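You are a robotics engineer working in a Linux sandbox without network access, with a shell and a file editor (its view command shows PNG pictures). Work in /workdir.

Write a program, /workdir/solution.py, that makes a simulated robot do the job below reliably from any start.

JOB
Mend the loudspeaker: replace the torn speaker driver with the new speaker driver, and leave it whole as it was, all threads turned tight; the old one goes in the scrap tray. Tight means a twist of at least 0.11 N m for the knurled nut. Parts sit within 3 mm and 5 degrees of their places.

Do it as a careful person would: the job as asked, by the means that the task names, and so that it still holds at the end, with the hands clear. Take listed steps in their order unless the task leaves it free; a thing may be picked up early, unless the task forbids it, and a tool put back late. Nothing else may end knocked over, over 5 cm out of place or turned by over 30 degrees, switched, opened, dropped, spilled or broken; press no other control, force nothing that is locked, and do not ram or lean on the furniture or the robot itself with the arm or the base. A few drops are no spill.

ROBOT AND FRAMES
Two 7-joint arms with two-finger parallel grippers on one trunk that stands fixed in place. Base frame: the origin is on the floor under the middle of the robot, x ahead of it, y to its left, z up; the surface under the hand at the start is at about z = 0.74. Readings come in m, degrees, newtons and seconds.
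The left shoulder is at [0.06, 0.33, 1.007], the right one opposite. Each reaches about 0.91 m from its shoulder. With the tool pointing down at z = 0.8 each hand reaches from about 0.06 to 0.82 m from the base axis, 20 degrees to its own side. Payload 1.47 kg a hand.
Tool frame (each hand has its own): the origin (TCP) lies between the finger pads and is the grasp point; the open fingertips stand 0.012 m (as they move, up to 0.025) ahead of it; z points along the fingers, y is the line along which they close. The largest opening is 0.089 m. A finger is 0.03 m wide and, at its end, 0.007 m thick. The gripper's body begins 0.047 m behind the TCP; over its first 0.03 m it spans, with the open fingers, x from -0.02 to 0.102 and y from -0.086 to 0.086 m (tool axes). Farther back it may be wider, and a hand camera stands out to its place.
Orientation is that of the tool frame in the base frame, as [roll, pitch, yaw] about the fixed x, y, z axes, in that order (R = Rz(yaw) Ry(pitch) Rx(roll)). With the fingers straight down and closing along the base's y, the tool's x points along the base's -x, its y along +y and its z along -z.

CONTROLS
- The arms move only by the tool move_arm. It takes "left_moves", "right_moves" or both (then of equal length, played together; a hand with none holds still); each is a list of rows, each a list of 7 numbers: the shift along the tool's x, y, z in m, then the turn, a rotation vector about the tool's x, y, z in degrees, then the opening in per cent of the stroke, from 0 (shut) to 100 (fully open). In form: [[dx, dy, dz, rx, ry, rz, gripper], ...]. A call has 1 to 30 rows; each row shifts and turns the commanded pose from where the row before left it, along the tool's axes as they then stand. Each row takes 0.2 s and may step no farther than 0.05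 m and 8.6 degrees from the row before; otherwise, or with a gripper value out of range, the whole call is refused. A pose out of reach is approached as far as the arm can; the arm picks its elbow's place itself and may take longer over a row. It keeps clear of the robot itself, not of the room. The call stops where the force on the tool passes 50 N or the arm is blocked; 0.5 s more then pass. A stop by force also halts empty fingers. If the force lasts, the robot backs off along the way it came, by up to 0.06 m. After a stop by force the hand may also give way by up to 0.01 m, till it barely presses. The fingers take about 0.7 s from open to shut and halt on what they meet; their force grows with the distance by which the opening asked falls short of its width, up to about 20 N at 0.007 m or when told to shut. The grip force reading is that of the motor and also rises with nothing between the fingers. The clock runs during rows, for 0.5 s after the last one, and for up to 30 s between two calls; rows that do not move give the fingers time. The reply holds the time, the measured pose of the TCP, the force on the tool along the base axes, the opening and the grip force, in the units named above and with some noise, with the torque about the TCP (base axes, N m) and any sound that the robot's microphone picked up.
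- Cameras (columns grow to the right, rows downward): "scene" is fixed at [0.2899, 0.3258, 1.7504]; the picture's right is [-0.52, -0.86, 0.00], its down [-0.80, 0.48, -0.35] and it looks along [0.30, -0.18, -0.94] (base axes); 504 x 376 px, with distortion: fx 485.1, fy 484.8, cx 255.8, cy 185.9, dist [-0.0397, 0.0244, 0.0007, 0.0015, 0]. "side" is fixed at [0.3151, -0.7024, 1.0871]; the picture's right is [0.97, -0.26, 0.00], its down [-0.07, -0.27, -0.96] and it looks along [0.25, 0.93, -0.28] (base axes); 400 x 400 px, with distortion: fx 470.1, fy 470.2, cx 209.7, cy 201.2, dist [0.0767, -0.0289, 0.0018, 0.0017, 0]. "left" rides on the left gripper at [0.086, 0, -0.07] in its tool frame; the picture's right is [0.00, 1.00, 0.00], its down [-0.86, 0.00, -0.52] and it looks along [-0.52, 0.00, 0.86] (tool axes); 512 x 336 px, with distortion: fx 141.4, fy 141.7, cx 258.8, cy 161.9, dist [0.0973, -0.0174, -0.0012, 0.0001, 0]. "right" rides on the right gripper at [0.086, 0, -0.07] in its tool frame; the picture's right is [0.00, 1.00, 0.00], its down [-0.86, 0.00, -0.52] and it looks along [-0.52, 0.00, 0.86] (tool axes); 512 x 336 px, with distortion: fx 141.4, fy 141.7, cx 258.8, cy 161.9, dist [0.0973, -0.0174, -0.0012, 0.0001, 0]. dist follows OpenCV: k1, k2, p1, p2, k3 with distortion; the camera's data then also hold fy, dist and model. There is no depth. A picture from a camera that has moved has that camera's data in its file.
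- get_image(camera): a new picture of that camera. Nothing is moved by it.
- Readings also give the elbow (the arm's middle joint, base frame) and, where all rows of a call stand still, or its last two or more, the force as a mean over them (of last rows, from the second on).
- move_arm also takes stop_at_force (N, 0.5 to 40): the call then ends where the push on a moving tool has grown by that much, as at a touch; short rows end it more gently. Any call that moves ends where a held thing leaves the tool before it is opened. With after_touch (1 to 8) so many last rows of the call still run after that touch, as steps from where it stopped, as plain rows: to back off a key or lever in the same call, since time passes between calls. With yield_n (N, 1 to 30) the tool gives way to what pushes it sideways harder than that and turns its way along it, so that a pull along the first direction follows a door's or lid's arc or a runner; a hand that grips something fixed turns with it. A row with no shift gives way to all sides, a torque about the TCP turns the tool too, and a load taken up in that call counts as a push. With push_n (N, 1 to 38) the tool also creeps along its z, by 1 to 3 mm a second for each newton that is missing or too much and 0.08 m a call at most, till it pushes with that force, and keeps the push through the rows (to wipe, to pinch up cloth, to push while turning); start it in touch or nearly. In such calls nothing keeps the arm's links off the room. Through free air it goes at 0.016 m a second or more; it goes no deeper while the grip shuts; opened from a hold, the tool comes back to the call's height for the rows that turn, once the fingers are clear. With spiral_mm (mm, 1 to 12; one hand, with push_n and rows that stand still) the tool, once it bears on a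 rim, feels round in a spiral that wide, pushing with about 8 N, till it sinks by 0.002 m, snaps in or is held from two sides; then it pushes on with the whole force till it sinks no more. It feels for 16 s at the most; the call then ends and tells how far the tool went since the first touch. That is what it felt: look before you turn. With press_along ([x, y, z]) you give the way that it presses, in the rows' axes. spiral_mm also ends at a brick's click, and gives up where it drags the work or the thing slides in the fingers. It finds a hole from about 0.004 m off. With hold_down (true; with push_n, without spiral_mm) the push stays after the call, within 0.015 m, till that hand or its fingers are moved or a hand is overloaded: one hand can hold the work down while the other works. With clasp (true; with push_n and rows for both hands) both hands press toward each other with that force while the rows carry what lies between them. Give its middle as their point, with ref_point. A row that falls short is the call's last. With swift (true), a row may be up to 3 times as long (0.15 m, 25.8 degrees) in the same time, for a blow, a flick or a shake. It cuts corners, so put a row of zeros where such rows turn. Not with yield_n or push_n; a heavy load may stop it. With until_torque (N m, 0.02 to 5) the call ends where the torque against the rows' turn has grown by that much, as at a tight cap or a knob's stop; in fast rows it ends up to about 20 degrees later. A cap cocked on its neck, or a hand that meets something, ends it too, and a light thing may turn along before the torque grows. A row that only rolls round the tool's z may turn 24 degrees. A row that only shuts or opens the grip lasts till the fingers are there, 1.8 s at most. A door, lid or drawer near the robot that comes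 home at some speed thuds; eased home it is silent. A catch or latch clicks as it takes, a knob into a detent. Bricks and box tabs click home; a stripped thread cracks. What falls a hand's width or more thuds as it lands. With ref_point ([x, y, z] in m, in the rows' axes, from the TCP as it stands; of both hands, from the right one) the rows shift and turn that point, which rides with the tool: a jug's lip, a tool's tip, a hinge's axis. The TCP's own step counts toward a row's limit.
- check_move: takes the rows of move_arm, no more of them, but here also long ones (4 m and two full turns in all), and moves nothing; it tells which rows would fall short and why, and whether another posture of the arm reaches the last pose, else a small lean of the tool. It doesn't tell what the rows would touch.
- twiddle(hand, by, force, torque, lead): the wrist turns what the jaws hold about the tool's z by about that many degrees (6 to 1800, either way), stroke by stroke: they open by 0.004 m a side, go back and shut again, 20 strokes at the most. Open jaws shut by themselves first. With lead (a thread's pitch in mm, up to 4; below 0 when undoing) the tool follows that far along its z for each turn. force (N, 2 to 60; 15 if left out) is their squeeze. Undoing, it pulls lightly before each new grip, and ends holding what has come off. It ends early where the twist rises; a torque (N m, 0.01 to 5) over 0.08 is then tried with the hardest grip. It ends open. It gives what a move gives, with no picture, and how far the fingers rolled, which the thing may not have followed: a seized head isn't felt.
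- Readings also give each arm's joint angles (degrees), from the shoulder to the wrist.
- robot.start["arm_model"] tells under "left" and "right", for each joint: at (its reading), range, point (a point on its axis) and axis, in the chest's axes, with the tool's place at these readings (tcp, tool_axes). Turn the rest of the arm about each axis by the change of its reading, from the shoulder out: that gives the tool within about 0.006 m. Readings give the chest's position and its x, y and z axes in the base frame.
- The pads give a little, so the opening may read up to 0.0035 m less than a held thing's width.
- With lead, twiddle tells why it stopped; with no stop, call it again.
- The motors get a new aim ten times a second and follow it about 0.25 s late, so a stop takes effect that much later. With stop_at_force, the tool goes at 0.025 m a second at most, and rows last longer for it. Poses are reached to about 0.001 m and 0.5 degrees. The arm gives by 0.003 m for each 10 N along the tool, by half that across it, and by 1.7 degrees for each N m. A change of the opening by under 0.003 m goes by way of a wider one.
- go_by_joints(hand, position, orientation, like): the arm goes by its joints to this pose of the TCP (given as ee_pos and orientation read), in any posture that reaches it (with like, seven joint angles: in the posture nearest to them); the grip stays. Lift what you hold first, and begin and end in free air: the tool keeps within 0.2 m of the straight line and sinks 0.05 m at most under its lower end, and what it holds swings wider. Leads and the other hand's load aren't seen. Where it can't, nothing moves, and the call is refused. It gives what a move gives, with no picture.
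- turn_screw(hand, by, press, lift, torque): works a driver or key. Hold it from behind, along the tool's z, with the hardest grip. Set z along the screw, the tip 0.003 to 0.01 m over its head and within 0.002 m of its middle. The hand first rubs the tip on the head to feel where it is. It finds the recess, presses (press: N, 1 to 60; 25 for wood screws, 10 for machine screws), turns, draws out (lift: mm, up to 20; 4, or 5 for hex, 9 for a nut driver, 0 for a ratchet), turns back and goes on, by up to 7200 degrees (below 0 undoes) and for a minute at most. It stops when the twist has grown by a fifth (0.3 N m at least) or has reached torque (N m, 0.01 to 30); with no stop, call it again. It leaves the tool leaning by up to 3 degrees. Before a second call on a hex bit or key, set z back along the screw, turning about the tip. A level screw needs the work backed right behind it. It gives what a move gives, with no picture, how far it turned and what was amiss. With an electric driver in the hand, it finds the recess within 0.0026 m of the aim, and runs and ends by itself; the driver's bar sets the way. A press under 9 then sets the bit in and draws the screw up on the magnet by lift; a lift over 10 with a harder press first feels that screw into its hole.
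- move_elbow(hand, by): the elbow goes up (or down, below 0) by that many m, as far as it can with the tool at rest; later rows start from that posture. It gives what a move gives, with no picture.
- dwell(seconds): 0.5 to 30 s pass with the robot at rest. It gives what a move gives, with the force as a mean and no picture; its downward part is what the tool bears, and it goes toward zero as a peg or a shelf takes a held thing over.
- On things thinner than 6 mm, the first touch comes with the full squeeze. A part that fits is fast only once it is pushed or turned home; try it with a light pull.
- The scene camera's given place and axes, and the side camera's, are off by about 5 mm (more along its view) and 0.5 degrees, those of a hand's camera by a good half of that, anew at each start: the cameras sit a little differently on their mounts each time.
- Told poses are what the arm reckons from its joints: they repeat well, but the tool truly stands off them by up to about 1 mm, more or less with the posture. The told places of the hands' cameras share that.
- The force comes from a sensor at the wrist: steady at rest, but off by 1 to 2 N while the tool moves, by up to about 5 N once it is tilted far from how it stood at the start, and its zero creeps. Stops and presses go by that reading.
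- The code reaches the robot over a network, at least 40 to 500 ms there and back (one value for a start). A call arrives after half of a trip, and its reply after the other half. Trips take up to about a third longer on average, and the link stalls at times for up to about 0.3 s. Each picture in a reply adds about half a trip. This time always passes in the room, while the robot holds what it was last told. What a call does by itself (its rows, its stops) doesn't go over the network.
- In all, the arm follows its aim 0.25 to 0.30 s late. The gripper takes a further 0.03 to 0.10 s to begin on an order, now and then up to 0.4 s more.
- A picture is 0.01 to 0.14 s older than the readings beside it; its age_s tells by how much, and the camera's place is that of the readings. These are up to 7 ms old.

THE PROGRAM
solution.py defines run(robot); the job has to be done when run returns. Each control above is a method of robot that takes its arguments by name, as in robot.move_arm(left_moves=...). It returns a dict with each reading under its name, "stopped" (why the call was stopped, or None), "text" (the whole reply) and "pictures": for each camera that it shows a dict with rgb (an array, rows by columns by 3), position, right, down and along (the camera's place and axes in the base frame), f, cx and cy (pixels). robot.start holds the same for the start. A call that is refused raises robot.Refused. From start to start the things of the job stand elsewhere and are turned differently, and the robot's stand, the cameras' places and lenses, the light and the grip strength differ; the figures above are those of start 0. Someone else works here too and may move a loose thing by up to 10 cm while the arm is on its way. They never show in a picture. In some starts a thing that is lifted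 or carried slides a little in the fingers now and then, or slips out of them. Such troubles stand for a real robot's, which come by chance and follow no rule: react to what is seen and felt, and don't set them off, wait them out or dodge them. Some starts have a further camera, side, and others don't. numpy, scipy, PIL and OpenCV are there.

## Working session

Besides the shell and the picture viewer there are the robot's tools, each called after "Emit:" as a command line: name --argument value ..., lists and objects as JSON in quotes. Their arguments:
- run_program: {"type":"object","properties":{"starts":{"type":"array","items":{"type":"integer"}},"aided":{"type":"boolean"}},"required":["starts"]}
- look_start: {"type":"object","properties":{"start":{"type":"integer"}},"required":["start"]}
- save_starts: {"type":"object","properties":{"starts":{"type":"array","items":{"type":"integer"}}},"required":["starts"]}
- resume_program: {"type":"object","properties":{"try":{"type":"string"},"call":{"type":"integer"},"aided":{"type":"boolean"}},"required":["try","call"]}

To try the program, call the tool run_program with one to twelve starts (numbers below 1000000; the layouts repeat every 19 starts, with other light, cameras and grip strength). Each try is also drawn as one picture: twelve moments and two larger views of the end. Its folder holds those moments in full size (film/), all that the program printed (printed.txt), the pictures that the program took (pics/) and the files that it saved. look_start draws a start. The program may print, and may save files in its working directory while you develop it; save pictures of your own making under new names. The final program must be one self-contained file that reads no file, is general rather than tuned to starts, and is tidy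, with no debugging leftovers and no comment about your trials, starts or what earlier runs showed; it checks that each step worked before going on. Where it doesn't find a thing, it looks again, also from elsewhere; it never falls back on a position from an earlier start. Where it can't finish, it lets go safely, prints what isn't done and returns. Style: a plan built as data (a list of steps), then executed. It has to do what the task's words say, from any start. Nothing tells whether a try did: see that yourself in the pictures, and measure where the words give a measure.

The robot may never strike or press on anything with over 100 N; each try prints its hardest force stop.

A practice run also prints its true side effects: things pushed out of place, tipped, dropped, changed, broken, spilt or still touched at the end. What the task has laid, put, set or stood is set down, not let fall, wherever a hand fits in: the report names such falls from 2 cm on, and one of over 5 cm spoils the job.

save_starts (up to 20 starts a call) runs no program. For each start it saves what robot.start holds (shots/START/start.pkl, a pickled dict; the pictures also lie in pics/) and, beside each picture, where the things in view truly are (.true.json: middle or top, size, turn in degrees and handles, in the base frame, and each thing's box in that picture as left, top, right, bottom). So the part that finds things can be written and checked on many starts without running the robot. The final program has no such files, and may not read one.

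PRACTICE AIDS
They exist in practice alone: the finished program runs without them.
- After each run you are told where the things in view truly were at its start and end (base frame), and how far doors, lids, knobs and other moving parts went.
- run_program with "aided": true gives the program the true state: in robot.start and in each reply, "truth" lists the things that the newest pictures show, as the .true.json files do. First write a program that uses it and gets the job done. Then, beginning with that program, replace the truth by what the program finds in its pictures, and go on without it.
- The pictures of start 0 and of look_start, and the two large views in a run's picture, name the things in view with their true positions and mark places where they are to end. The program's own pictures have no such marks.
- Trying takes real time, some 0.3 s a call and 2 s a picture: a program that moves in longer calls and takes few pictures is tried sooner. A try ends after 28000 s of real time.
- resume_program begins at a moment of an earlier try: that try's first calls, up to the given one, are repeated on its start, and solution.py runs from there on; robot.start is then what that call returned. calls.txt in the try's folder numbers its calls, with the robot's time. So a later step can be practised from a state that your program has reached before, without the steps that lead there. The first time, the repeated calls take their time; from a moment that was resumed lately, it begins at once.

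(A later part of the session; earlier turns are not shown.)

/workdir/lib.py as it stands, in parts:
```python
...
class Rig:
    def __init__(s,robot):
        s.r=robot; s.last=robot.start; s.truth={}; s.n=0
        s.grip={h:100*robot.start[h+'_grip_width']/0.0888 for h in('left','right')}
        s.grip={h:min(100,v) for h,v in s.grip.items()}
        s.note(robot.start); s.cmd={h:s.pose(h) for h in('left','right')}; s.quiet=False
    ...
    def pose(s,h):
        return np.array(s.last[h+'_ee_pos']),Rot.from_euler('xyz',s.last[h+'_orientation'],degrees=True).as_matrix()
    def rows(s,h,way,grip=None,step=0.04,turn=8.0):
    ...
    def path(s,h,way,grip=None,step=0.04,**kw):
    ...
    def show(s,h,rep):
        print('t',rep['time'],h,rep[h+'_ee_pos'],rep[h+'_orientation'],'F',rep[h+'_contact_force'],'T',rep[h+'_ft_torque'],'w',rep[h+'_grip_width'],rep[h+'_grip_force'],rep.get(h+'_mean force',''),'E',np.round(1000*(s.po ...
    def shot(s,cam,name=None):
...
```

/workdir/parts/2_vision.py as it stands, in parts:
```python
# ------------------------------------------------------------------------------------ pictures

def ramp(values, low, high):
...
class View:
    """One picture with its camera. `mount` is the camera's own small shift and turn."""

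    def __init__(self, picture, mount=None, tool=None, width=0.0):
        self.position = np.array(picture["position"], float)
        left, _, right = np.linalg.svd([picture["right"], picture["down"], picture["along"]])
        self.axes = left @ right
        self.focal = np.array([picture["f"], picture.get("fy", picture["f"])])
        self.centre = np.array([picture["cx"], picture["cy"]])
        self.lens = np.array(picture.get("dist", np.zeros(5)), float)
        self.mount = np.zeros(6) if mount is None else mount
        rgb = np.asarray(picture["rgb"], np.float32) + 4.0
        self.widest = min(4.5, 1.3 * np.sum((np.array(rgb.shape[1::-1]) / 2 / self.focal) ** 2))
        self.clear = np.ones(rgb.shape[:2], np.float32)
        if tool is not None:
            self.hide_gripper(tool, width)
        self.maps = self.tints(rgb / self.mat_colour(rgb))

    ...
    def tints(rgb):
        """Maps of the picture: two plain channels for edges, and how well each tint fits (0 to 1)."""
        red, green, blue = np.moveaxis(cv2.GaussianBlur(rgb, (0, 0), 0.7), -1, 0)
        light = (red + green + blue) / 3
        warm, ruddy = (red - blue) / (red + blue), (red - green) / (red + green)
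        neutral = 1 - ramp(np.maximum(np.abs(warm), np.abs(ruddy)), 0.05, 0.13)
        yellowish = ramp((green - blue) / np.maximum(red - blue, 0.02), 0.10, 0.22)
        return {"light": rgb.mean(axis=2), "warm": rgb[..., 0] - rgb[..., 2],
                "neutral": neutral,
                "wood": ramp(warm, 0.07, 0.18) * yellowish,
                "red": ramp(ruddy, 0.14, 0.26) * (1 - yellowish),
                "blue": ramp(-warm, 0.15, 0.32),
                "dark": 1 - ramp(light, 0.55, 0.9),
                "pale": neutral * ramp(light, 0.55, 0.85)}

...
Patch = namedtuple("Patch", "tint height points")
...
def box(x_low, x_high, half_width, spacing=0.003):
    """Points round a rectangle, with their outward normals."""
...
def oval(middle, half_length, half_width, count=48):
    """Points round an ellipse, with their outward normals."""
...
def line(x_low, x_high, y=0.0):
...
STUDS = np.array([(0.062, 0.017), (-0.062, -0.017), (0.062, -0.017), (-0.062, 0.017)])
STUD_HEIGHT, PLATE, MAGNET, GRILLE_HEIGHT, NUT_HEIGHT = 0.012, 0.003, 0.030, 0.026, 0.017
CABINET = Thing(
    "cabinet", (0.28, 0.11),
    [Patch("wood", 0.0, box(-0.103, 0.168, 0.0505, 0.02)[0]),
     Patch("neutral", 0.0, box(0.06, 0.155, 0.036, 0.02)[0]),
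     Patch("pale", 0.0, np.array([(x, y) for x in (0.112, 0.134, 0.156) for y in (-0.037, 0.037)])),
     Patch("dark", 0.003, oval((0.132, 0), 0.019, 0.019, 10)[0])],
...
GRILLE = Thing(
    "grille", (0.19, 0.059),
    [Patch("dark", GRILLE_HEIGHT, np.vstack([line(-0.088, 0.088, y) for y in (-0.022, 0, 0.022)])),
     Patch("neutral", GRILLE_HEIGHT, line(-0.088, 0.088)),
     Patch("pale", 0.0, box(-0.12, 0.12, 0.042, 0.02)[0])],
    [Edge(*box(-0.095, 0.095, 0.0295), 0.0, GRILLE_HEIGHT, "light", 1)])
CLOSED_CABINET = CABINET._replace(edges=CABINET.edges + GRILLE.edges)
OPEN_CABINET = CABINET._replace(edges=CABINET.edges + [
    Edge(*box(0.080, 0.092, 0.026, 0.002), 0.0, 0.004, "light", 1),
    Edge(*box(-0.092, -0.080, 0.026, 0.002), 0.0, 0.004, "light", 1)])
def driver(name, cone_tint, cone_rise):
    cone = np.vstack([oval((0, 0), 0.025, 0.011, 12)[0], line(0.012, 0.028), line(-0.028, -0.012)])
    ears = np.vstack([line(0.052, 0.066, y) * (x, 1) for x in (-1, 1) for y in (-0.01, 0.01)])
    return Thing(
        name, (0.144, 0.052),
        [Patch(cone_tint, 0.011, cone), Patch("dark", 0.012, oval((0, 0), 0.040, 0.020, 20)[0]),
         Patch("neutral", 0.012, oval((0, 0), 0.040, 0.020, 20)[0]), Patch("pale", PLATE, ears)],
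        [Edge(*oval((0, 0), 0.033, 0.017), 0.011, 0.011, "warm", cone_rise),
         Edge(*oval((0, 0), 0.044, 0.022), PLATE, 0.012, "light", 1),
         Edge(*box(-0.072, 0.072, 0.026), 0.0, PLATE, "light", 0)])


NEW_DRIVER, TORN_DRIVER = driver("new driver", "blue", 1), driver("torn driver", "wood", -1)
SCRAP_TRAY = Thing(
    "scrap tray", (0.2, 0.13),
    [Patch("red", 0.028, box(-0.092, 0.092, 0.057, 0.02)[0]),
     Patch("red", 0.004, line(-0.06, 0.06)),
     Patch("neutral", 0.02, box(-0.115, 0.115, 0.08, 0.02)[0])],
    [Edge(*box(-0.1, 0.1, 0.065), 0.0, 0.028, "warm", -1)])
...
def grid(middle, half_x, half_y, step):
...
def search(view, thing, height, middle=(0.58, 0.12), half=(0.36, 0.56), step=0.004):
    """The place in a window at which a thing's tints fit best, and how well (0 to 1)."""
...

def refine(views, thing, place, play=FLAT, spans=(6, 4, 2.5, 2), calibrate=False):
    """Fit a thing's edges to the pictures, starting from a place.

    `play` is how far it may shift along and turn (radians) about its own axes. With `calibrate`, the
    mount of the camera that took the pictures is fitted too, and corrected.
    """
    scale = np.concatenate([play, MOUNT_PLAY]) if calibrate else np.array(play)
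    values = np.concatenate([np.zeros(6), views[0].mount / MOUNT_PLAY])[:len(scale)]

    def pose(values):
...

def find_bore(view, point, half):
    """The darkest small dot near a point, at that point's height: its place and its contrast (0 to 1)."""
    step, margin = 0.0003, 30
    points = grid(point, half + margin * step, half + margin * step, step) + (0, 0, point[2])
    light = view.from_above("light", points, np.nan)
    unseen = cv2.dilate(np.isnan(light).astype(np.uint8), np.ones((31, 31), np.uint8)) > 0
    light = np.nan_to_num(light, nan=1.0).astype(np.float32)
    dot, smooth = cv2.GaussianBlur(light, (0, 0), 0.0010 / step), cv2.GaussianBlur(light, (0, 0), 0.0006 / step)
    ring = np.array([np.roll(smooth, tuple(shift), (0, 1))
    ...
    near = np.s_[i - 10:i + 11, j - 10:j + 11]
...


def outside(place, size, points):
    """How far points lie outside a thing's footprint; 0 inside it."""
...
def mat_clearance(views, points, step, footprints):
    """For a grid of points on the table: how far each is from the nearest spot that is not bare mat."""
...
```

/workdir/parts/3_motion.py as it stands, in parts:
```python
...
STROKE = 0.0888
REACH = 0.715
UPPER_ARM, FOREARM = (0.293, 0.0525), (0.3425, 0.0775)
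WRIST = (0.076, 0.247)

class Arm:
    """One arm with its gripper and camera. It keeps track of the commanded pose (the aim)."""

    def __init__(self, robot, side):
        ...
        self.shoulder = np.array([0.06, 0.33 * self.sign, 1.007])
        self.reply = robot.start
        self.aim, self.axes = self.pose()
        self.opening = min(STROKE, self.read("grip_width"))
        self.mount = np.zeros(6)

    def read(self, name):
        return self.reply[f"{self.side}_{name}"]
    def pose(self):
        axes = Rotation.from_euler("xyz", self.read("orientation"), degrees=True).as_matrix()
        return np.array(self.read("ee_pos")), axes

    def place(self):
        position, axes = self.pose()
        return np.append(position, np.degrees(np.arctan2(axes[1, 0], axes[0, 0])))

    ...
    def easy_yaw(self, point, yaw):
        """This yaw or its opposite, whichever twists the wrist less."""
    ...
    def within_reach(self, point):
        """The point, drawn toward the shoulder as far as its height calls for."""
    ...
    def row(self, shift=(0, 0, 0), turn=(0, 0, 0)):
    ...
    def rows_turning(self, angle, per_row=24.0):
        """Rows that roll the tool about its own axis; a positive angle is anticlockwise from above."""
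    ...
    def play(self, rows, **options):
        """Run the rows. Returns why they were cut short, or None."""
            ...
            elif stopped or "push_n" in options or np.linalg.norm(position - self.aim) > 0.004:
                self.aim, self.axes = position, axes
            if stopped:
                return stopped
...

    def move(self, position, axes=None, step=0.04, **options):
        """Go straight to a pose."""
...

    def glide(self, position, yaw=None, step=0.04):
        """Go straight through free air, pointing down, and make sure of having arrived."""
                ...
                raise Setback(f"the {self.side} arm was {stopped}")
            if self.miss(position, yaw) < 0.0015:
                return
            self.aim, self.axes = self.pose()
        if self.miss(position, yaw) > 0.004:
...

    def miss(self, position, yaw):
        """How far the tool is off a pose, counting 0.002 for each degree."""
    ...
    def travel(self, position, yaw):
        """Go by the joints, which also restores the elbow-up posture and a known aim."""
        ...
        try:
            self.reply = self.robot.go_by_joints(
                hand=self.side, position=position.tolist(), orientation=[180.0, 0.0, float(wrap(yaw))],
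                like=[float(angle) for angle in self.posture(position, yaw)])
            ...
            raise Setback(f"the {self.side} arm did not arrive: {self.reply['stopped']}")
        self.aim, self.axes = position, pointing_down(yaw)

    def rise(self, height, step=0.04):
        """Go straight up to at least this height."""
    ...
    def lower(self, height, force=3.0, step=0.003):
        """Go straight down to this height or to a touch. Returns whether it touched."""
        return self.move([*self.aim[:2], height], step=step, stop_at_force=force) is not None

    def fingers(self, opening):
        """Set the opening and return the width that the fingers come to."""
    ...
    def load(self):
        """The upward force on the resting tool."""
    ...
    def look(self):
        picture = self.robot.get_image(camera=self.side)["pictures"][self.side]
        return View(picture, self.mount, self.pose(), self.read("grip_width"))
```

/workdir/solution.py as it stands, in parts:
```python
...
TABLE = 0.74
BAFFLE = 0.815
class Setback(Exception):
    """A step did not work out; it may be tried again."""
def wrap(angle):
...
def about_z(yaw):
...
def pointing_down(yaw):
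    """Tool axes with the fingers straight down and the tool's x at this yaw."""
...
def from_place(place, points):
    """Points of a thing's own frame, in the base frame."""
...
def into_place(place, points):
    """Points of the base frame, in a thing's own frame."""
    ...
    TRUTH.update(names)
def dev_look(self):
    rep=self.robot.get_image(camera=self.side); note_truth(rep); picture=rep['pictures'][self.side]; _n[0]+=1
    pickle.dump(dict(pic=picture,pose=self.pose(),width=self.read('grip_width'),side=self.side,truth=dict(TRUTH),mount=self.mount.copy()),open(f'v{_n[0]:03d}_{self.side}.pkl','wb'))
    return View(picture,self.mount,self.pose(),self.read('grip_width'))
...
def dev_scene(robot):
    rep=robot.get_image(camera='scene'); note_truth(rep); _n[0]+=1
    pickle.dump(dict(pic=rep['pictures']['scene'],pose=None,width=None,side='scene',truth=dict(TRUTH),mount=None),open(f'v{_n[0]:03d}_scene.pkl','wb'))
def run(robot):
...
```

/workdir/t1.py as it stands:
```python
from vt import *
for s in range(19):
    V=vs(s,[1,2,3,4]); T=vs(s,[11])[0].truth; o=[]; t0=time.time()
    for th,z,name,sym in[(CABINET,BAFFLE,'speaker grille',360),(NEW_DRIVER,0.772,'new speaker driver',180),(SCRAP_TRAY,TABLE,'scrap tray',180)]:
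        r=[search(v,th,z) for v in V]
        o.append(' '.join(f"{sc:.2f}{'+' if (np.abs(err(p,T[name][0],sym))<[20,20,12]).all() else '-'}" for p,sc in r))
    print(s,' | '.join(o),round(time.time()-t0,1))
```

View /workdir/my/a1.png

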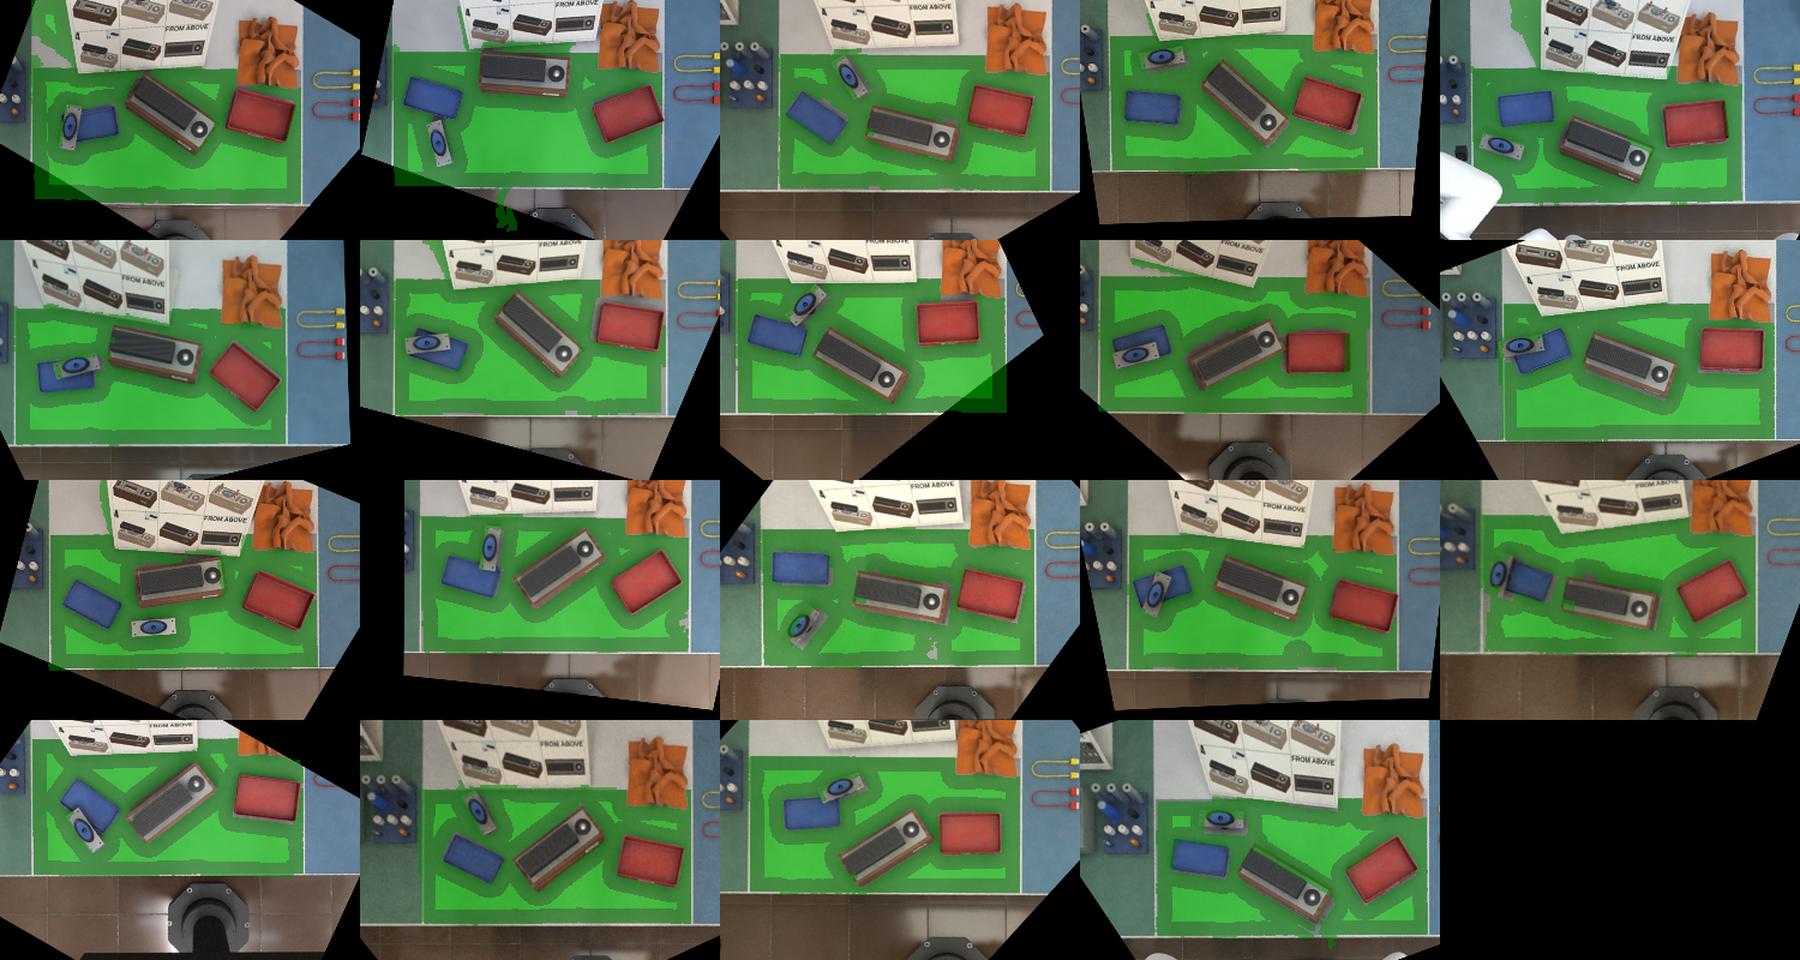

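```bash
cd /workdir && python3 - <<'E'
s=open('parts/2_vision.py').read()
s=s.replace('''        return {"light": rgb.mean(axis=2), "warm": rgb[..., 0] - rgb[..., 2],''','''        bluish = ramp(-warm, 0.15, 0.32)
        return {"light": rgb.mean(axis=2), "warm": rgb[..., 0] - rgb[..., 2],''')
s=s.replace('''"blue": ramp(-warm, 0.15, 0.32),
                "dark": 1 - ramp(light, 0.55, 0.9),''','''"blue": bluish,
                "dark": (1 - ramp(light, 0.55, 0.9)) * (1 - ramp(np.abs(warm), 0.2, 0.45)),''')
s=s.replace('''        bluish = ramp(-warm, 0.15, 0.32)\n''','').replace('"blue": bluish','"blue": ramp(-warm, 0.15, 0.32)')
s=s.replace('''        [Patch(cone_tint, 0.011, cone), Patch("dark", 0.012, oval((0, 0), 0.040, 0.020, 20)[0]),
         Patch("neutral", 0.012, oval((0, 0), 0.040, 0.020, 20)[0]), Patch("pale", PLATE, ears)],''','''        [Patch(cone_tint, 0.011, cone), Patch("dark", 0.012, oval((0, 0), 0.040, 0.020, 20)[0]),
         Patch("pale", PLATE, ears)],''')
s=s.replace('''def __init__(self, picture, mount=None, tool=None, width=0.0):
        self.position = np.array(picture["position"], float)''','''def __init__(self, picture, mount=None, tool=None, width=0.0, datum=(0, 0, 0)):
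        self.position = np.array(picture["position"], float) - datum''')
open('parts/2_vision.py','w').write(s)
s=open('parts/3_motion.py').read()
s=s.replace('''        self.reply = robot.start
''','''        self.reply = robot.start
        self.datum = np.zeros(3)
''')
s=s.replace('''        self.mount = np.zeros(6)
''','''        self.mount = np.zeros(6)
        self.aim_is_sure = True
''')
s=s.replace('return np.array(self.read("ee_pos")), axes','return self.read("ee_pos") - self.datum, axes')
s=s.replace('position=position.tolist(), orientation','position=(position + self.datum).tolist(),\n                orientation')
s=s.replace('''                self.aim, self.axes = position, axes
            if stopped:''','''                self.resync()
            if stopped:''')
s=s.replace('''            position, axes = self.pose()
            way =''','''            position, way = self.pose()[0],''')
s=s.replace('''    def move(self, position''','''    def resync(self):
        """Take the measured pose for the aim, after a move that did not end where it was told to."""
        self.aim, self.axes = self.pose()
        self.aim_is_sure = False

    def move(self, position''')
s=s.replace('''            if self.miss(position, yaw) < 0.0015:
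                return
            self.aim, self.axes = self.pose()''','''            if self.miss(position, yaw) < 0.0013:
                return
            self.resync()''')
s=s.replace('''            self.aim, self.axes = self.pose()
            raise Setback(f"the {self.side} arm did not''','''            self.resync()
            raise Setback(f"the {self.side} arm did not''')
s=s.replace('''        self.aim, self.axes = position, pointing_down(yaw)
''','''        self.aim, self.axes, self.aim_is_sure = position, pointing_down(yaw), True

    def hover(self, point, height, yaw):
        """Go up to a height that is well clear of everything, and over a point."""
        self.rise(min(height, CLEAR_HEIGHT))
        position = self.within_reach(np.append(point[:2], height))
        if np.linalg.norm(position[:2] - self.aim[:2]) > 0.12:
            self.rise(CLEAR_HEIGHT)
            self.glide(self.within_reach(np.append(point[:2], max(height, CLEAR_HEIGHT))), yaw)
        if self.miss(position, yaw) > 0.0013:
            self.glide(position, yaw)
        if not self.aim_is_sure or abs(self.read("joint angles")[2]) > 20:
            self.travel(position, yaw)

    def rest(self):
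        """Stand aside, off the table and out of the other arm's way."""
        position = np.array([0.25, 0.55 * self.sign, 1.08])
        if self.miss(position, 0.0) > 0.01:
            self.rise(1.03)
            self.travel(position, 0.0)
''')
s=s.replace('self.read("grip_width"))\n\n\n','self.read("grip_width"), self.datum)\n\n\n')
s=s.replace('REACH = 0.715\n','REACH = 0.70\nCLEAR_HEIGHT = 0.91\n')
s=s.replace('''class Arm:''','''def fingertips(width):
    """How far the fingertips stand ahead of the TCP at an opening."""
    return np.interp(width, (0.0, 0.014, 0.027, 0.040, 0.052, 0.059, 0.071, 0.089),
                     (0.024, 0.025, 0.025, 0.0241, 0.0225, 0.0212, 0.0184, 0.012))


class Arm:''')
open('parts/3_motion.py','w').write(s)
E
cat > parts/4_job.py <<'E'
# ------------------------------------------------------------------------------------- the job

SURVEY_STATIONS = [
    {"right": [(0.45, -0.20, 90)], "left": [(0.45, 0.05, -90), (0.45, 0.38, -90)]},
    {"right": [(0.52, -0.30, -90)], "left": [(0.52, 0.20, 90), (0.52, 0.52, 90)]}]
HAND_FOOTPRINT = box(-0.04, 0.105, 0.09, 0.02)[0]
NUT_SPOTS = np.sign(STUDS) * (0.033, 0.040)
NUT_OPENING = 0.022
NUT_GRIP = BAFFLE + 0.039
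NUT_FREE = NUT_GRIP + 0.012
SWING = 288.0
TIGHT = 0.13


class Job:
    def __init__(self, robot):
        self.robot = robot
        self.arms = [Arm(robot, "left"), Arm(robot, "right")]
        self.arm = self.arms[0]
        self.surveys, self.views = 0, []
        self.places = {}
        self.rests_at = {CABINET.name: BAFFLE, GRILLE.name: BAFFLE, TORN_DRIVER.name: BAFFLE,
                         NEW_DRIVER.name: TABLE + MAGNET + 0.002, SCRAP_TRAY.name: TABLE}
        self.cabinet_look = CLOSED_CABINET

    # ---- looking

    @property
    def cabinet(self):
        return self.places[CABINET.name]

    def on_cabinet(self, point, height):
        return from_place(self.cabinet, (*point, height - BAFFLE))

    def survey(self):
        """Picture the whole table from both hands and from the scene camera; each time from elsewhere."""
        stations = SURVEY_STATIONS[self.surveys % len(SURVEY_STATIONS)]
        self.surveys, self.views = self.surveys + 1, []
        for arm in self.arms[::-1]:
            arm.rest()
        for arm in self.arms[::-1]:
            for x, y, yaw in stations[arm.side]:
                arm.travel((x, y, 1.06), yaw)
                self.views.append(arm.look())
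            arm.rest()
        self.views.append(View(self.robot.get_image(camera="scene")["pictures"]["scene"]))

    def best_match(self, views, thing, **window):
        """The best place for a thing in any of the pictures, or None."""
        height, best = self.rests_at[thing.name], (0.0, None)
        for view in views:
            place, score = search(view, thing, height, **window)
            if score > 0.3:
                fit = refine([view], thing, place)
                best = max(best, (score * fit.share, fit.place), key=lambda entry: entry[0])
        return best[1] if best[0] > 0.22 else None

    def remember(self, thing, place):
        """Note a place. A thing whose ends look alike is taken to have turned as little as possible."""
        before = self.places.get(thing.name)
        if thing.name != CABINET.name and before is not None and abs(wrap(place[3] - before[3])) > 90:
            place = place + (0, 0, 0, 180)
        self.places[thing.name] = place
        return place

    def find(self, thing, afresh=False):
        """Find a thing in the survey pictures, taking new ones if it is not there."""
        for attempt in range(3):
            if afresh or attempt:
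                self.survey()
            place = self.best_match(self.views, thing)
            if place is not None:
                return self.remember(thing, place)
        raise Setback(f"the {thing.name} is not to be seen")

    def work_with(self, arm):
        for other in self.arms:
            if other is not arm:
                other.rest()
        if arm.aim[2] > 1.02:
            arm.travel((0.42, 0.25 * arm.sign, 1.0), 0.0)
        return arm

    def glance(self, arm, thing):
        """Look for a thing near its last place from where the hand is. Returns how far it is from there."""
        before = self.places[thing.name]
        place = self.best_match([arm.look()], thing, middle=before, half=(0.12, 0.12), step=0.003)
        if place is None:
            return np.inf
        place = self.remember(thing, place)
        return max(np.linalg.norm(place[:2] - before[:2]), 0.001 * abs(wrap(place[3] - before[3])))

    def spot(self, arm, thing):
        """Go over a thing, wherever it has got to, and measure its place from there."""
        for _ in range(5):
            place = self.places[thing.name]
            self.work_with(arm).hover(place, 0.92, arm.easy_yaw(place, place[3]))
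            moved = self.glance(arm, thing)
            if moved < 0.02:
                return self.places[thing.name]
            if moved == np.inf:
                self.find(thing, afresh=True)
        raise Setback(f"the {thing.name} is not where it was seen")

    def sight_cabinet(self, view=None):
        """Bring the cabinet's place up to date from a picture of the working hand."""
        view = view or self.arm.look()
        fit = refine([view], self.cabinet_look, self.cabinet, spans=(5, 3, 2, 2))
        if fit.share < 0.5:
            place, _ = search(view, CABINET, BAFFLE, self.cabinet, (0.12, 0.12), 0.003)
            fit = refine([view], self.cabinet_look, place)
        if fit.share < 0.5 or abs(wrap(fit.place[3] - self.cabinet[3])) > 60:
            raise Setback("the cabinet is not where it was")
        self.remember(CABINET, fit.place)
        return view

    def over_cabinet(self, height=0.89):
        """Go over the driver's seat, in line with the cabinet, and look."""
        arm = self.work_with(self.arm)
        for _ in range(3):
            before = self.cabinet
            arm.hover(before, height, arm.easy_yaw(before, before[3]))
            view = self.sight_cabinet()
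            if np.linalg.norm(self.cabinet[:2] - before[:2]) < 0.01:
                return view
        raise Setback("the cabinet does not stay put")

    def calibrate(self, height):
        """Find how the camera sits on the working hand, by looking at the cabinet from all round."""
        arm, views = self.arm, []
        for twist, along in ((-135, 0.0), (-45, 0.05), (45, -0.05), (135, 0.0)):
            point = self.on_cabinet((along, 0), height)
            arm.hover(point, height, arm.bearing(point) + twist)
            views.append(arm.look())
        fit = refine(views, self.cabinet_look, self.cabinet, spans=(8, 6, 4, 2.5, 2, 2), calibrate=True)
        if fit.share < 0.6:
            arm.mount[:] = 0.0
            raise Setback("the pictures of the cabinet do not agree")
        self.remember(CABINET, fit.place)

    def free_spot(self, thing, arms, near):
        """A pose (x, y, z, yaw of the tool) at which the arms can set a thing down on the bare mat."""
        step, margin = 0.005, 30
        points = grid((0.58, 0.12), 0.55, 0.75, step) + (0, 0, TABLE)
        body = np.append(self.on_cabinet((0.032, 0), BAFFLE), self.cabinet[3])
        footprints = [(body, CABINET.size)] + [
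            (self.places[other.name], other.size) for other in (GRILLE, NEW_DRIVER, TORN_DRIVER, SCRAP_TRAY)
            if other is not thing and other.name in self.places]
        room = mat_clearance(self.views, points, step, footprints)
        off_cabinet = outside(body, CABINET.size, points)
        inner = points[margin:-margin, margin:-margin]
        length, width = np.divide(thing.size, 2)
        outline = np.vstack([box(-length, length, width, 0.015)[0], line(-length, length),
                             box(-0.016, 0.016, width + 0.02, 0.015)[0]])

        def least(field, shape, yaw):
            cells = margin + np.round(shape @ about_z(yaw)[:2, :2].T / step).astype(int)
            return np.min([field[i:i + inner.shape[0], j:j + inner.shape[1]] for i, j in cells], axis=0)

        usable = np.ones(inner.shape[:2], bool)
        for arm in arms:
            distance = np.linalg.norm(inner[..., :2] - arm.shoulder[:2], axis=-1)
            usable &= (distance > 0.27) & (distance < REACH - 0.01)
        way = np.linalg.norm(inner[..., :2] - near[:2], axis=-1)
        best = (0.0, None)
        for yaw in range(-130, 131, 10):
            clearance = np.minimum(least(room, outline, yaw), least(off_cabinet, HAND_FOOTPRINT, yaw))
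            bearing = np.degrees(np.arctan2(*(inner[..., :2] - arms[0].shoulder[:2]).T[::-1])).T
            fits = usable & (clearance > 0.008) & (np.abs(yaw - bearing) < 140)
            merit = np.where(fits, 0.1 + np.minimum(clearance, 0.04) - 0.04 * way, 0.0)
            i, j = np.unravel_index(merit.argmax(), merit.shape)
            best = max(best, (merit[i, j], np.append(inner[i, j], yaw)), key=lambda entry: entry[0])
        if best[1] is None:
            raise Setback(f"there is no room on the mat for the {thing.name}")
        return best[1]

    # ---- taking and setting down the grille and the drivers

    def check_hold(self, arm, thing):
        if not 0.035 < arm.read("grip_width") < thing.size[1] + 0.003:
            raise Setback(f"the {thing.name} is not in the fingers")

    def take(self, arm, thing, depth, yaw=None):
        """Grip a thing across its middle with the fingertips `depth` under its origin, and raise it a little."""
        width = thing.size[1]
        arm.fingers(width + 0.024)
        for _ in range(4):
            place = self.spot(arm, thing)
            tool_yaw = self.grip_yaw(arm, place, yaw)
            arm.hover(place, place[2] + 0.075, tool_yaw)
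            if self.glance(arm, thing) < 0.008:
                break
        else:
            raise Setback(f"the {thing.name} does not stay put")
        place = self.places[thing.name]
        tool_yaw += wrap(2 * (place[3] - tool_yaw)) / 2
        grip = place[2] - depth + fingertips(width)
        arm.glide([*place[:2], grip + 0.035], tool_yaw)
        if arm.lower(grip, 4.0, 0.005):
            raise Setback(f"the fingers struck something beside the {thing.name}")
        arm.fingers(0.0)
        self.check_hold(arm, thing)
        arm.rise(grip + 0.015, step=0.005)
        self.check_hold(arm, thing)
        return np.append(np.array([0, 0, place[2] - grip]), wrap(place[3] - tool_yaw))

    def grip_yaw(self, arm, place, wanted):
        """Of the two ways round to grip a thing, the one that suits the wrist and clears the cabinet."""
        body = np.append(self.on_cabinet((0.032, 0), BAFFLE), self.cabinet[3])

        def merit(yaw):
            hand = from_place(np.append(place[:3], yaw), np.pad(HAND_FOOTPRINT, ((0, 0), (0, 1))))
            twist = abs(wrap(yaw - arm.bearing(place)))
            clear = place[2] > BAFFLE - 0.01 or outside(body, CABINET.size, hand).min() > 0.005
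            return twist < 160, clear, wanted is not None and abs(wrap(yaw - wanted)) < 90, -twist

        return wrap(max((place[3], place[3] + 180), key=merit))

    def carry(self, arm, thing, point, yaw):
        arm.rise(CLEAR_HEIGHT)
        self.check_hold(arm, thing)
        arm.hover(point, CLEAR_HEIGHT, yaw)
        self.check_hold(arm, thing)

    def set_down(self, arm, thing, held, point, yaw, rest):
        """Carry a held thing to a point and lower it till it stands there, its origin at height `rest`."""
        self.carry(arm, thing, point, yaw)
        grip = rest - held[2]
        arm.glide([*point[:2], grip + 0.035], yaw)
        self.check_hold(arm, thing)
        touched = arm.lower(grip - 0.006, 2.5, 0.004)
        self.check_hold(arm, thing)
        if not touched or arm.aim[2] > grip + 0.016:
            raise Setback(f"the {thing.name} does not come to rest where it should")
        self.let_go(arm, thing)
        self.rests_at[thing.name] = rest
        self.places[thing.name] = np.array([*point[:2], rest, yaw + held[3]])

    def let_go(self, arm, thing):
        arm.fingers(thing.size[1] + 0.016)
        arm.rise(arm.aim[2] + 0.05)

    # ---- nuts

    def grip_nut_on_stud(self, stud, twist):
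        """Put the open fingers round a nut on its stud, with the wrist at this twist."""
        arm = self.arm
        arm.fingers(NUT_OPENING)
        self.over_cabinet()
        point = self.on_cabinet(stud, NUT_GRIP)
        arm.hover(point, NUT_GRIP + 0.025, arm.bearing(point) + twist)
        arm.glide(point + (0, 0, 0.016))
        if arm.lower(NUT_GRIP):
            raise Setback("the fingers struck something beside the nut")

    def check_nut_held(self):
        if not 0.009 < self.arm.read("grip_width") < 0.016:
            raise Setback("the nut is not in the fingers")

    def turn_nut(self, angle, back=0.0, per_row=24.0, **options):
        """One stroke: open and turn the wrist back by `back`, shut, and turn the nut by `angle`."""
        arm, rows = self.arm, []
        if back:
            arm.opening = NUT_OPENING
            rows += [arm.row()] + arm.rows_turning(back)
        arm.opening = 0.0
        if arm.play(rows + [arm.row()]):
            raise Setback("the wrist was stopped as it turned back")
        self.check_nut_held()
        return arm.play(arm.rows_turning(angle, per_row), **options)

    def nut_is_caught(self):
        """Pull lightly at the held nut. If its thread holds, go back; if not, stay 2.5 mm higher."""
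        arm = self.arm
        start, before = arm.aim, arm.load()
        arm.move(start + (0, 0, 0.0025))
        caught = before - arm.load() > 2.0
        if caught:
            arm.move(start)
        return caught

    # ---- the steps of the plan

    def get_bearings(self):
        self.survey()
        for thing in (CABINET, NEW_DRIVER, SCRAP_TRAY):
            self.find(thing)
        self.arm = arm = min(self.arms, key=lambda arm: max(
            arm.distance(self.on_cabinet(stud, BAFFLE)) for stud in STUDS))
        self.spot(arm, CABINET)
        arm.fingers(0.0)
        top = BAFFLE + GRILLE_HEIGHT + fingertips(0.0)
        arm.glide(self.on_cabinet((0, 0), top + 0.012))
        if not arm.lower(top - 0.010, 2.0, 0.002):
            raise Setback("the fingers did not find the top of the grille")
        arm.datum[2] += arm.aim[2] - top
        arm.aim[2] = top
        arm.rise(CLEAR_HEIGHT)
        arm.fingers(STROKE)
        self.calibrate(0.93)

    def remove_grille(self):
        self.places.setdefault(GRILLE.name, self.cabinet)
        spot = self.free_spot(GRILLE, [self.arm], self.cabinet)
        held = self.take(self.arm, GRILLE, -0.005)
        self.cabinet_look = OPEN_CABINET
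        self.set_down(self.arm, GRILLE, held, spot, spot[3], TABLE)

    def study_cabinet(self):
        self.arm.fingers(STROKE)
        self.over_cabinet()
        self.calibrate(0.89)

    def remove_nut(self, index):
        arm = self.arm
        self.grip_nut_on_stud(STUDS[index], -SWING / 2)
        for stroke in range(16):
            if self.turn_nut(SWING, back=-SWING if stroke else 0.0):
                raise Setback("the wrist was stopped as it undid the nut")
            if stroke >= 6 and not self.nut_is_caught() and not self.nut_is_caught():
                break
        else:
            raise Setback("the nut does not come off")
        arm.rise(NUT_FREE, step=0.003)
        self.check_nut_held()
        arm.glide(self.on_cabinet(NUT_SPOTS[index], NUT_FREE), step=0.01)
        self.check_nut_held()
        touched = arm.lower(BAFFLE + 0.026, 1.5, 0.002)
        self.check_nut_held()
        if not touched:
            raise Setback("the nut did not come to stand on the baffle")
        arm.fingers(NUT_OPENING)
        arm.rise(0.88)

    def lift_out_torn_driver(self):
        arm = self.arm
        self.places.setdefault(TORN_DRIVER.name, self.cabinet)
        return self.take(arm, TORN_DRIVER, -0.0005)

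    def scrap_torn_driver(self):
        arm = self.arm
        tray = self.places[SCRAP_TRAY.name]
        if arm.distance(tray) > REACH:
            other = self.arms[1 - self.arms.index(arm)]
            spot = self.free_spot(TORN_DRIVER, [arm, other], self.cabinet)
            held = self.lift_out_torn_driver()
            self.set_down(arm, TORN_DRIVER, held, spot, spot[3], TABLE + MAGNET)
            arm = other
            tray = self.spot(arm, SCRAP_TRAY)
            held = self.take(arm, TORN_DRIVER, 0.006)
        else:
            tray = self.spot(arm, SCRAP_TRAY)
            held = self.lift_out_torn_driver()
        self.set_down(arm, TORN_DRIVER, held, tray, arm.easy_yaw(tray, tray[3]), TABLE + 0.004 + MAGNET)
        if self.glance(arm, TORN_DRIVER) > 0.02:
            raise Setback("the torn driver is not in the scrap tray")

    def align_held(self, thing, held, height):
        """Look at a held thing and at the cabinet, and bring it over its seat, its origin at this height."""
        arm = self.arm
        view = self.sight_cabinet()
        tool = arm.place()
        guess = np.append(from_place(tool, held[:3]), tool[3] + held[3])
        fit = refine([view], thing, guess, play=(0.004, 0.001, 0.005, 0.005, 0.03, 0.03), spans=(9, 6, 4, 2.5, 2))
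        if fit.share < 0.5:
            raise Setback(f"the {thing.name} does not sit in the fingers as it should")
        held = np.append(into_place(tool, fit.place[:3]), wrap(fit.place[3] - tool[3]))
        yaw = tool[3] + wrap(2 * (self.cabinet[3] - fit.place[3])) / 2
        arm.glide(self.on_cabinet((0, 0), height) - about_z(yaw) @ held[:3], yaw)
        return held

    def fit_new_driver(self):
        arm = self.arm
        held = self.take(arm, NEW_DRIVER, 0.006)
        self.carry(arm, NEW_DRIVER, self.cabinet, arm.easy_yaw(self.cabinet, self.cabinet[3]))
        held = self.align_held(NEW_DRIVER, held, BAFFLE + MAGNET + 0.012)
        for attempt in range(6):
            held = self.align_held(NEW_DRIVER, held, BAFFLE + STUD_HEIGHT + 0.006)
            on_studs = BAFFLE + STUD_HEIGHT - held[2]
            arm.lower(BAFFLE + 0.018, 2.5, 0.002)
            self.check_hold(arm, NEW_DRIVER)
            if arm.aim[2] > on_studs - 0.003:
                arm.play([arm.row()] * 3, push_n=4, spiral_mm=2)
            if arm.aim[2] < on_studs - 0.003:
                break
            arm.rise(on_studs + 0.006)
        else:
            raise Setback("the new driver does not go over the studs")
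        self.let_go(arm, NEW_DRIVER)
        self.rests_at[NEW_DRIVER.name] = BAFFLE
        self.places[NEW_DRIVER.name] = self.cabinet
        view = self.over_cabinet()
        fit = refine([view], NEW_DRIVER, self.cabinet, play=(0.003, 0.003, 0.005, 0.01, 0.03, 0.03), spans=(9, 6, 4, 2.5, 2))
        if fit.share < 0.5 or np.linalg.norm(fit.place[:3] - self.cabinet[:3]) > 0.003 or fit.tilt > 2:
            raise Setback("the new driver does not lie flat on the baffle")

    def fit_nut(self, index):
        arm = self.arm
        arm.fingers(NUT_OPENING + 0.004)
        self.over_cabinet()
        spot = self.on_cabinet(NUT_SPOTS[index], BAFFLE + NUT_HEIGHT)
        arm.hover(spot, 0.885, arm.bearing(spot) + SWING / 2)
        view = self.sight_cabinet()
        spot, contrast = find_bore(view, self.on_cabinet(NUT_SPOTS[index], BAFFLE + NUT_HEIGHT), 0.007)
        if contrast < 0.3:
            raise Setback("the nut is not where it was put")
        grip = BAFFLE + 0.032
        arm.glide([*spot[:2], grip + 0.018])
        if arm.lower(grip):
            raise Setback("the fingers struck something beside the nut")
        arm.fingers(0.0)
        self.check_nut_held()
        slack = arm.place()[:2] - spot[:2]
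        slack = arm.axes[:2, 0] * (arm.axes[:2, 0] @ slack)
        on_tip = grip + STUD_HEIGHT
        arm.rise(on_tip + 0.008, step=0.005)
        for attempt in range(4):
            stud = self.on_cabinet(STUDS[index], on_tip + 0.008)
            arm.glide(stud + (*slack, 0), arm.bearing(stud) + SWING / 2, step=0.01)
            self.check_nut_held()
            arm.lower(on_tip - 0.007, 2.0, 0.002)
            if arm.aim[2] > on_tip - 0.003:
                arm.play([arm.row()] * 3, push_n=3, spiral_mm=2)
            self.check_nut_held()
            arm.move(arm.aim - (0, 0, 0.001), pointing_down(arm.yaw))
            self.turn_nut(-SWING)
            if self.nut_is_caught():
                return
            arm.rise(on_tip + 0.008, step=0.003)
            self.sight_cabinet()
        raise Setback("the nut does not take the thread")

    def tighten_nut(self, index):
        arm = self.arm
        arm.fingers(NUT_OPENING)
        arm.rise(0.88)
        self.grip_nut_on_stud(STUDS[index], SWING / 2)
        start = arm.yaw
        for stroke in range(14):
            back = (start - arm.yaw) % 360 if stroke else 0.0
            if self.turn_nut(-SWING, back, until_torque=0.06):
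                break
        else:
            raise Setback("the nut does not come down on the driver")
        for _ in range(4):
            self.turn_nut(-135, (start - arm.yaw) % 360, per_row=8)
            if "torque" in (self.turn_nut(-90, (start - arm.yaw) % 360, per_row=4, until_torque=TIGHT) or ""):
                break
        else:
            raise Setback("the nut does not come tight")
        arm.fingers(NUT_OPENING)
        arm.rise(0.88)

    def fit_grille(self):
        arm = self.arm
        self.over_cabinet()
        yaw = arm.easy_yaw(self.cabinet, self.cabinet[3])
        held = self.take(arm, GRILLE, -0.005, self.places[GRILLE.name][3] + yaw - self.cabinet[3])
        self.carry(arm, GRILLE, self.cabinet, yaw)
        held = self.align_held(GRILLE, held, BAFFLE + 0.034)
        for attempt in range(4):
            held = self.align_held(GRILLE, held, BAFFLE + 0.025)
            seated = BAFFLE - held[2]
            arm.lower(seated + 0.007, 3.0, 0.003)
            if arm.aim[2] < seated + 0.009:
                arm.lower(seated - 0.003, 6.0, 0.002)
                break
            arm.rise(seated + 0.025)
        else:
            raise Setback("the grille does not go over the nuts")
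        self.check_hold(arm, GRILLE)
        self.let_go(arm, GRILLE)
        self.rests_at[GRILLE.name] = BAFFLE
        self.places[GRILLE.name] = self.cabinet

    def stand_clear(self):
        for arm in self.arms:
            arm.rest()


E
cat > parts/5_plan.py <<'E'
# ------------------------------------------------------------------------------------ the plan

Step = namedtuple("Step", "what action arguments")

PLAN = [
    Step("find the loudspeaker, the new driver and the scrap tray", Job.get_bearings, ()),
    Step("take the grille off", Job.remove_grille, ()),
    Step("measure the open cabinet", Job.study_cabinet, ()),
    *[Step(f"take nut {index + 1} off", Job.remove_nut, (index,)) for index in range(4)],
    Step("put the torn driver in the scrap tray", Job.scrap_torn_driver, ()),
    Step("put the new driver in", Job.fit_new_driver, ()),
    *[step for index in range(4) for step in (
        Step(f"put nut {index + 1} on", Job.fit_nut, (index,)),
        Step(f"turn nut {index + 1} tight", Job.tighten_nut, (index,)))],
    Step("put the grille back", Job.fit_grille, ()),
    Step("take the hands away", Job.stand_clear, ()),
]


def run(robot):
    job = Job(robot)
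    for number, step in enumerate(PLAN):
        step.action(job, *step.arguments)
E
cat > parts/8_dev.py <<'E'

# ======== development only
import pickle, sys, os, traceback
np.set_printoptions(precision=4, suppress=True, linewidth=200)
exec(open('/workdir/devcfg.py').read())
_n=[0]; TRUTH={}; LOG=open('log.txt','w'); CALLS=[0]
def log(*a): print(*a,file=LOG,flush=True)
def note_truth(rep):
    names={}
    for t in rep.get('truth') or []: names.setdefault(t['name'],[]).append(t)
    TRUTH.update(names); return names
def brief(names): return ' '.join(f"{k.split()[0] if 'driver' in k else k.split()[-1]}:{[(t['centre'],t['yaw'],t['tilt']) for t in v]}".replace(', ',',') for k,v in names.items() if any(w in k for w in('nut','driver','grille','cabinet')))
class Spy:
    def __init__(s,r): s.r=r; s.start=r.start; s.Refused=r.Refused
    def __getattr__(s,name):
        def call(**kw):
            rep=getattr(s.r,name)(**kw); CALLS[0]+=1; names=note_truth(rep)
            f=sys._getframe(1); st=[]
            while f and len(st)<9:
                if f.f_code.co_name not in('play','run','move','dev_look','wrapped'): st.append(f.f_code.co_name)
                if f.f_code.co_name=='run': break
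                f=f.f_back
            st='<'.join(st[:3])
            if name=='get_image':
                _n[0]+=1; s.last=rep; log(CALLS[0],'PIC',_n[0],kw['camera'],st,brief(names))
                if kw['camera']=='scene': pickle.dump(dict(pic=rep['pictures']['scene'],pose=None,width=None,side='scene',truth=dict(TRUTH),mount=None),open(f'v{_n[0]:03d}_scene.pkl','wb'))
            else:
                h=kw.get('hand') or ('left' if 'left_moves' in kw else 'right')
                extra=[l for l in rep['text'].split('\n') if not l.startswith(('left_','right_','chest','time','left joints','right joints','stopped in'))]
                log(CALLS[0],rep['time'],h[0],st,{k:v for k,v in kw.items() if k in('stop_at_force','until_torque','push_n')} or '',rep[h+'_ee_pos'],rep[h+'_orientation'],'F',rep.get(h+'_mean force') or rep[h+'_contact_force'],'w',rep[h+'_grip_width'],rep[h+'_grip_force'],(rep['stopped'] or '')[10:120].replace('(left hand): ','').replace('the force on the tool changed by as much as was asked','TOUCH').split(';')[0],extra or '')
            return rep
        return call
def dev_look(self):
    picture=self.robot.get_image(camera=self.side)['pictures'][self.side]
    pickle.dump(dict(pic=picture,pose=self.pose(),width=self.read('grip_width'),side=self.side,truth=dict(TRUTH),mount=self.mount.copy(),datum=self.datum.copy(),places=dict(JOB[0].places)),open(f'v{_n[0]:03d}_{self.side}.pkl','wb'))
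    return View(picture,self.mount,self.pose(),self.read('grip_width'),self.datum)
Arm.look=dev_look; JOB=[None]
def spy_on(name,fmt):
    inner=globals()[name]
    def wrapped(*a,**k):
        r=inner(*a,**k); log('    ',name,fmt(a,k,r)); return r
    globals()[name]=wrapped
spy_on('refine',lambda a,k,r:f"{a[1].name} {r.place} tilt {r.tilt:.1f} share {r.share:.2f} n {r.count}"+(f" mount {a[0][0].mount}" if k.get('calibrate') else ''))
spy_on('search',lambda a,k,r:f"{a[1].name} {r[0]} {r[1]:.2f}")
spy_on('find_bore',lambda a,k,r:f"{r[0]} {r[1]:.2f} off {1000*(r[0]-a[1])[:2]}")
def state(job):
    return dict(job={k:v for k,v in job.__dict__.items() if k not in('robot','arms','arm','views','cabinet_look')},look=job.cabinet_look is OPEN_CABINET,views=[v.__dict__ for v in job.views],arm=job.arms.index(job.arm),arms=[{k:v for k,v in a.__dict__.items() if k!='robot'} for a in job.arms])
_run=run; _Job=Job; _init=Job.__init__
def dev_init(job,robot):
    _init(job,robot); JOB[0]=job
    if RESUME:
        S=pickle.load(open(f'/workdir/runs/{RESUME[0]}/state{RESUME[1]:02d}.pkl','rb')); job.__dict__.update(S['job']); job.arm=job.arms[S['arm']]; job.cabinet_look=OPEN_CABINET if S['look'] else CLOSED_CABINET
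        for a,d in zip(job.arms,S['arms']): a.__dict__.update(d)
        job.views=[]
        for d in S['views']: v=View.__new__(View); v.__dict__.update(d); job.views.append(v)
        CALLS[0]=S['calls']
Job.__init__=dev_init
def dev_step(k,step):
    def action(job,*a):
        if not os.path.exists(f'state{k:02d}.pkl'):
            S=state(job); S['calls']=CALLS[0]
            S['views']=[{**d,'maps':{n:m.astype(np.float32) for n,m in d['maps'].items() if n in('light','neutral') or k<1}} for d in S['views']] if SMALL else S['views']
            pickle.dump(S,open(f'state{k:02d}.pkl','wb'))
        log('=====',k,step.what,'after call',CALLS[0])
        try: return step.action(job,*a)
        except Exception as e:
            log('!!!!!',repr(e)); log(traceback.format_exc(limit=-3) if not isinstance(e,Setback) else ''); raise
    return step._replace(action=action)
PLAN[:]=[dev_step(k,s) for k,s in enumerate(PLAN)][(RESUME[1] if RESUME else 0):STOP]
def run(robot):
    note_truth(robot.start); _run(Spy(robot))
E
cat > build.sh <<'E'
#!/bin/bash
cd /workdir
if [ "$1" = final ]; then cat parts/[1-5]_*.py > solution.py; else cat parts/[1-5]_*.py parts/8_dev.py > solution.py; echo "RESUME=${1:-None}; STOP=${2:-None}; SMALL=True" > devcfg.py; fi
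python3 -m pyflakes solution.py 2>/dev/null | grep -v "RESUME\|STOP\|SMALL"; python3 -m py_compile solution.py
E
chmod +x build.sh; ./build.sh; python3 t1.py | cut -c1-100 | head -20
```

```text
0 0.16- 0.84+ 0.30- 1.00+ | 0.09- 0.75+ 0.92+ 0.96+ | 0.98+ 0.28- 0.05- 1.00+ 2.3
1 0.14- 0.57+ 0.31- 0.94+ | 0.09- 0.72+ 0.91+ 0.84+ | 0.92+ 0.25- 0.05- 0.92+ 2.1
2 0.18+ 0.87+ 0.27- 0.92+ | 0.10- 0.79+ 0.96+ 0.94+ | 1.00+ 0.09- 0.05- 1.00+ 2.0
3 0.17- 0.80+ 0.26- 0.98+ | 0.09- 0.33- 0.96+ 0.96+ | 0.83+ 0.41+ 0.05- 0.97+ 1.9
4 0.16- 0.81+ 0.41- 0.92+ | 0.10- 0.58+ 0.92+ 0.94+ | 0.91+ 0.32+ 0.05- 1.00+ 1.9
5 0.15- 0.79+ 0.29- 0.91+ | 0.10- 0.57+ 0.95+ 0.94+ | 0.75+ 0.60+ 0.05- 1.00+ 2.1
6 0.15- 0.80+ 0.25- 0.93+ | 0.09- 0.43+ 0.91+ 0.96+ | 0.94+ 0.28- 0.05- 1.00+ 2.2
7 0.17- 0.68+ 0.32- 0.91+ | 0.10- 0.19- 0.94+ 0.96+ | 0.41+ 0.64+ 0.05- 1.00+ 2.1
8 0.16- 0.64+ 0.40- 0.98+ | 0.09- 0.59+ 0.82+ 0.96+ | 0.50+ 0.64+ 0.05- 0.97+ 2.1
9 0.17- 0.80+ 0.26- 0.88+ | 0.10- 0.51+ 0.93+ 0.94+ | 1.00+ 0.05- 0.05- 1.00+ 2.4
10 0.19- 0.72+ 0.28- 0.96+ | 0.09- 0.91+ 0.34- 0.76+ | 1.00+ 0.12- 0.05- 1.00+ 2.1
11 0.18- 0.73+ 0.26- 0.99+ | 0.10- 0.59- 0.96+ 0.98+ | 1.00+ 0.06- 0.05- 1.00+ 2.0
12 0.20- 0.90+ 0.32- 0.91+ | 0.10- 0.72+ 0.97+ 0.94+ | 1.00+ 0.16- 0.05- 1.00+ 2.0
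13 0.15- 0.85+ 0.30- 0.89+ | 0.09- 0.54+ 0.91+ 0.95+ | 0.89+ 0.09- 0.05- 0.93+ 2.2
14 0.21- 0.77+ 0.28- 0.78+ | 0.09- 0.31- 0.94+ 0.89+ | 1.00+ 0.13- 0.05- 1.00+ 2.5
15 0.20- 0.67+ 0.25- 0.86+ | 0.09- 0.43+ 0.93+ 0.94+ | 0.99+ 0.29- 0.05- 1.00+ 2.2
16 0.18- 0.92+ 0.28- 0.92+ | 0.09- 0.37- 0.98+ 0.94+ | 1.00+ 0.06- 0.05- 1.00+ 2.1
17 0.18- 0.84+ 0.32- 0.91+ | 0.09- 0.27- 0.99+ 0.96+ | 0.86+ 0.35+ 0.05- 1.00+ 2.2
18 0.45- 0.68- 0.25- 0.89+ | 0.09- 0.74+ 0.54+ 0.96+ | 1.00+ 0.06- 0.05- 1.00+ 2.2
```

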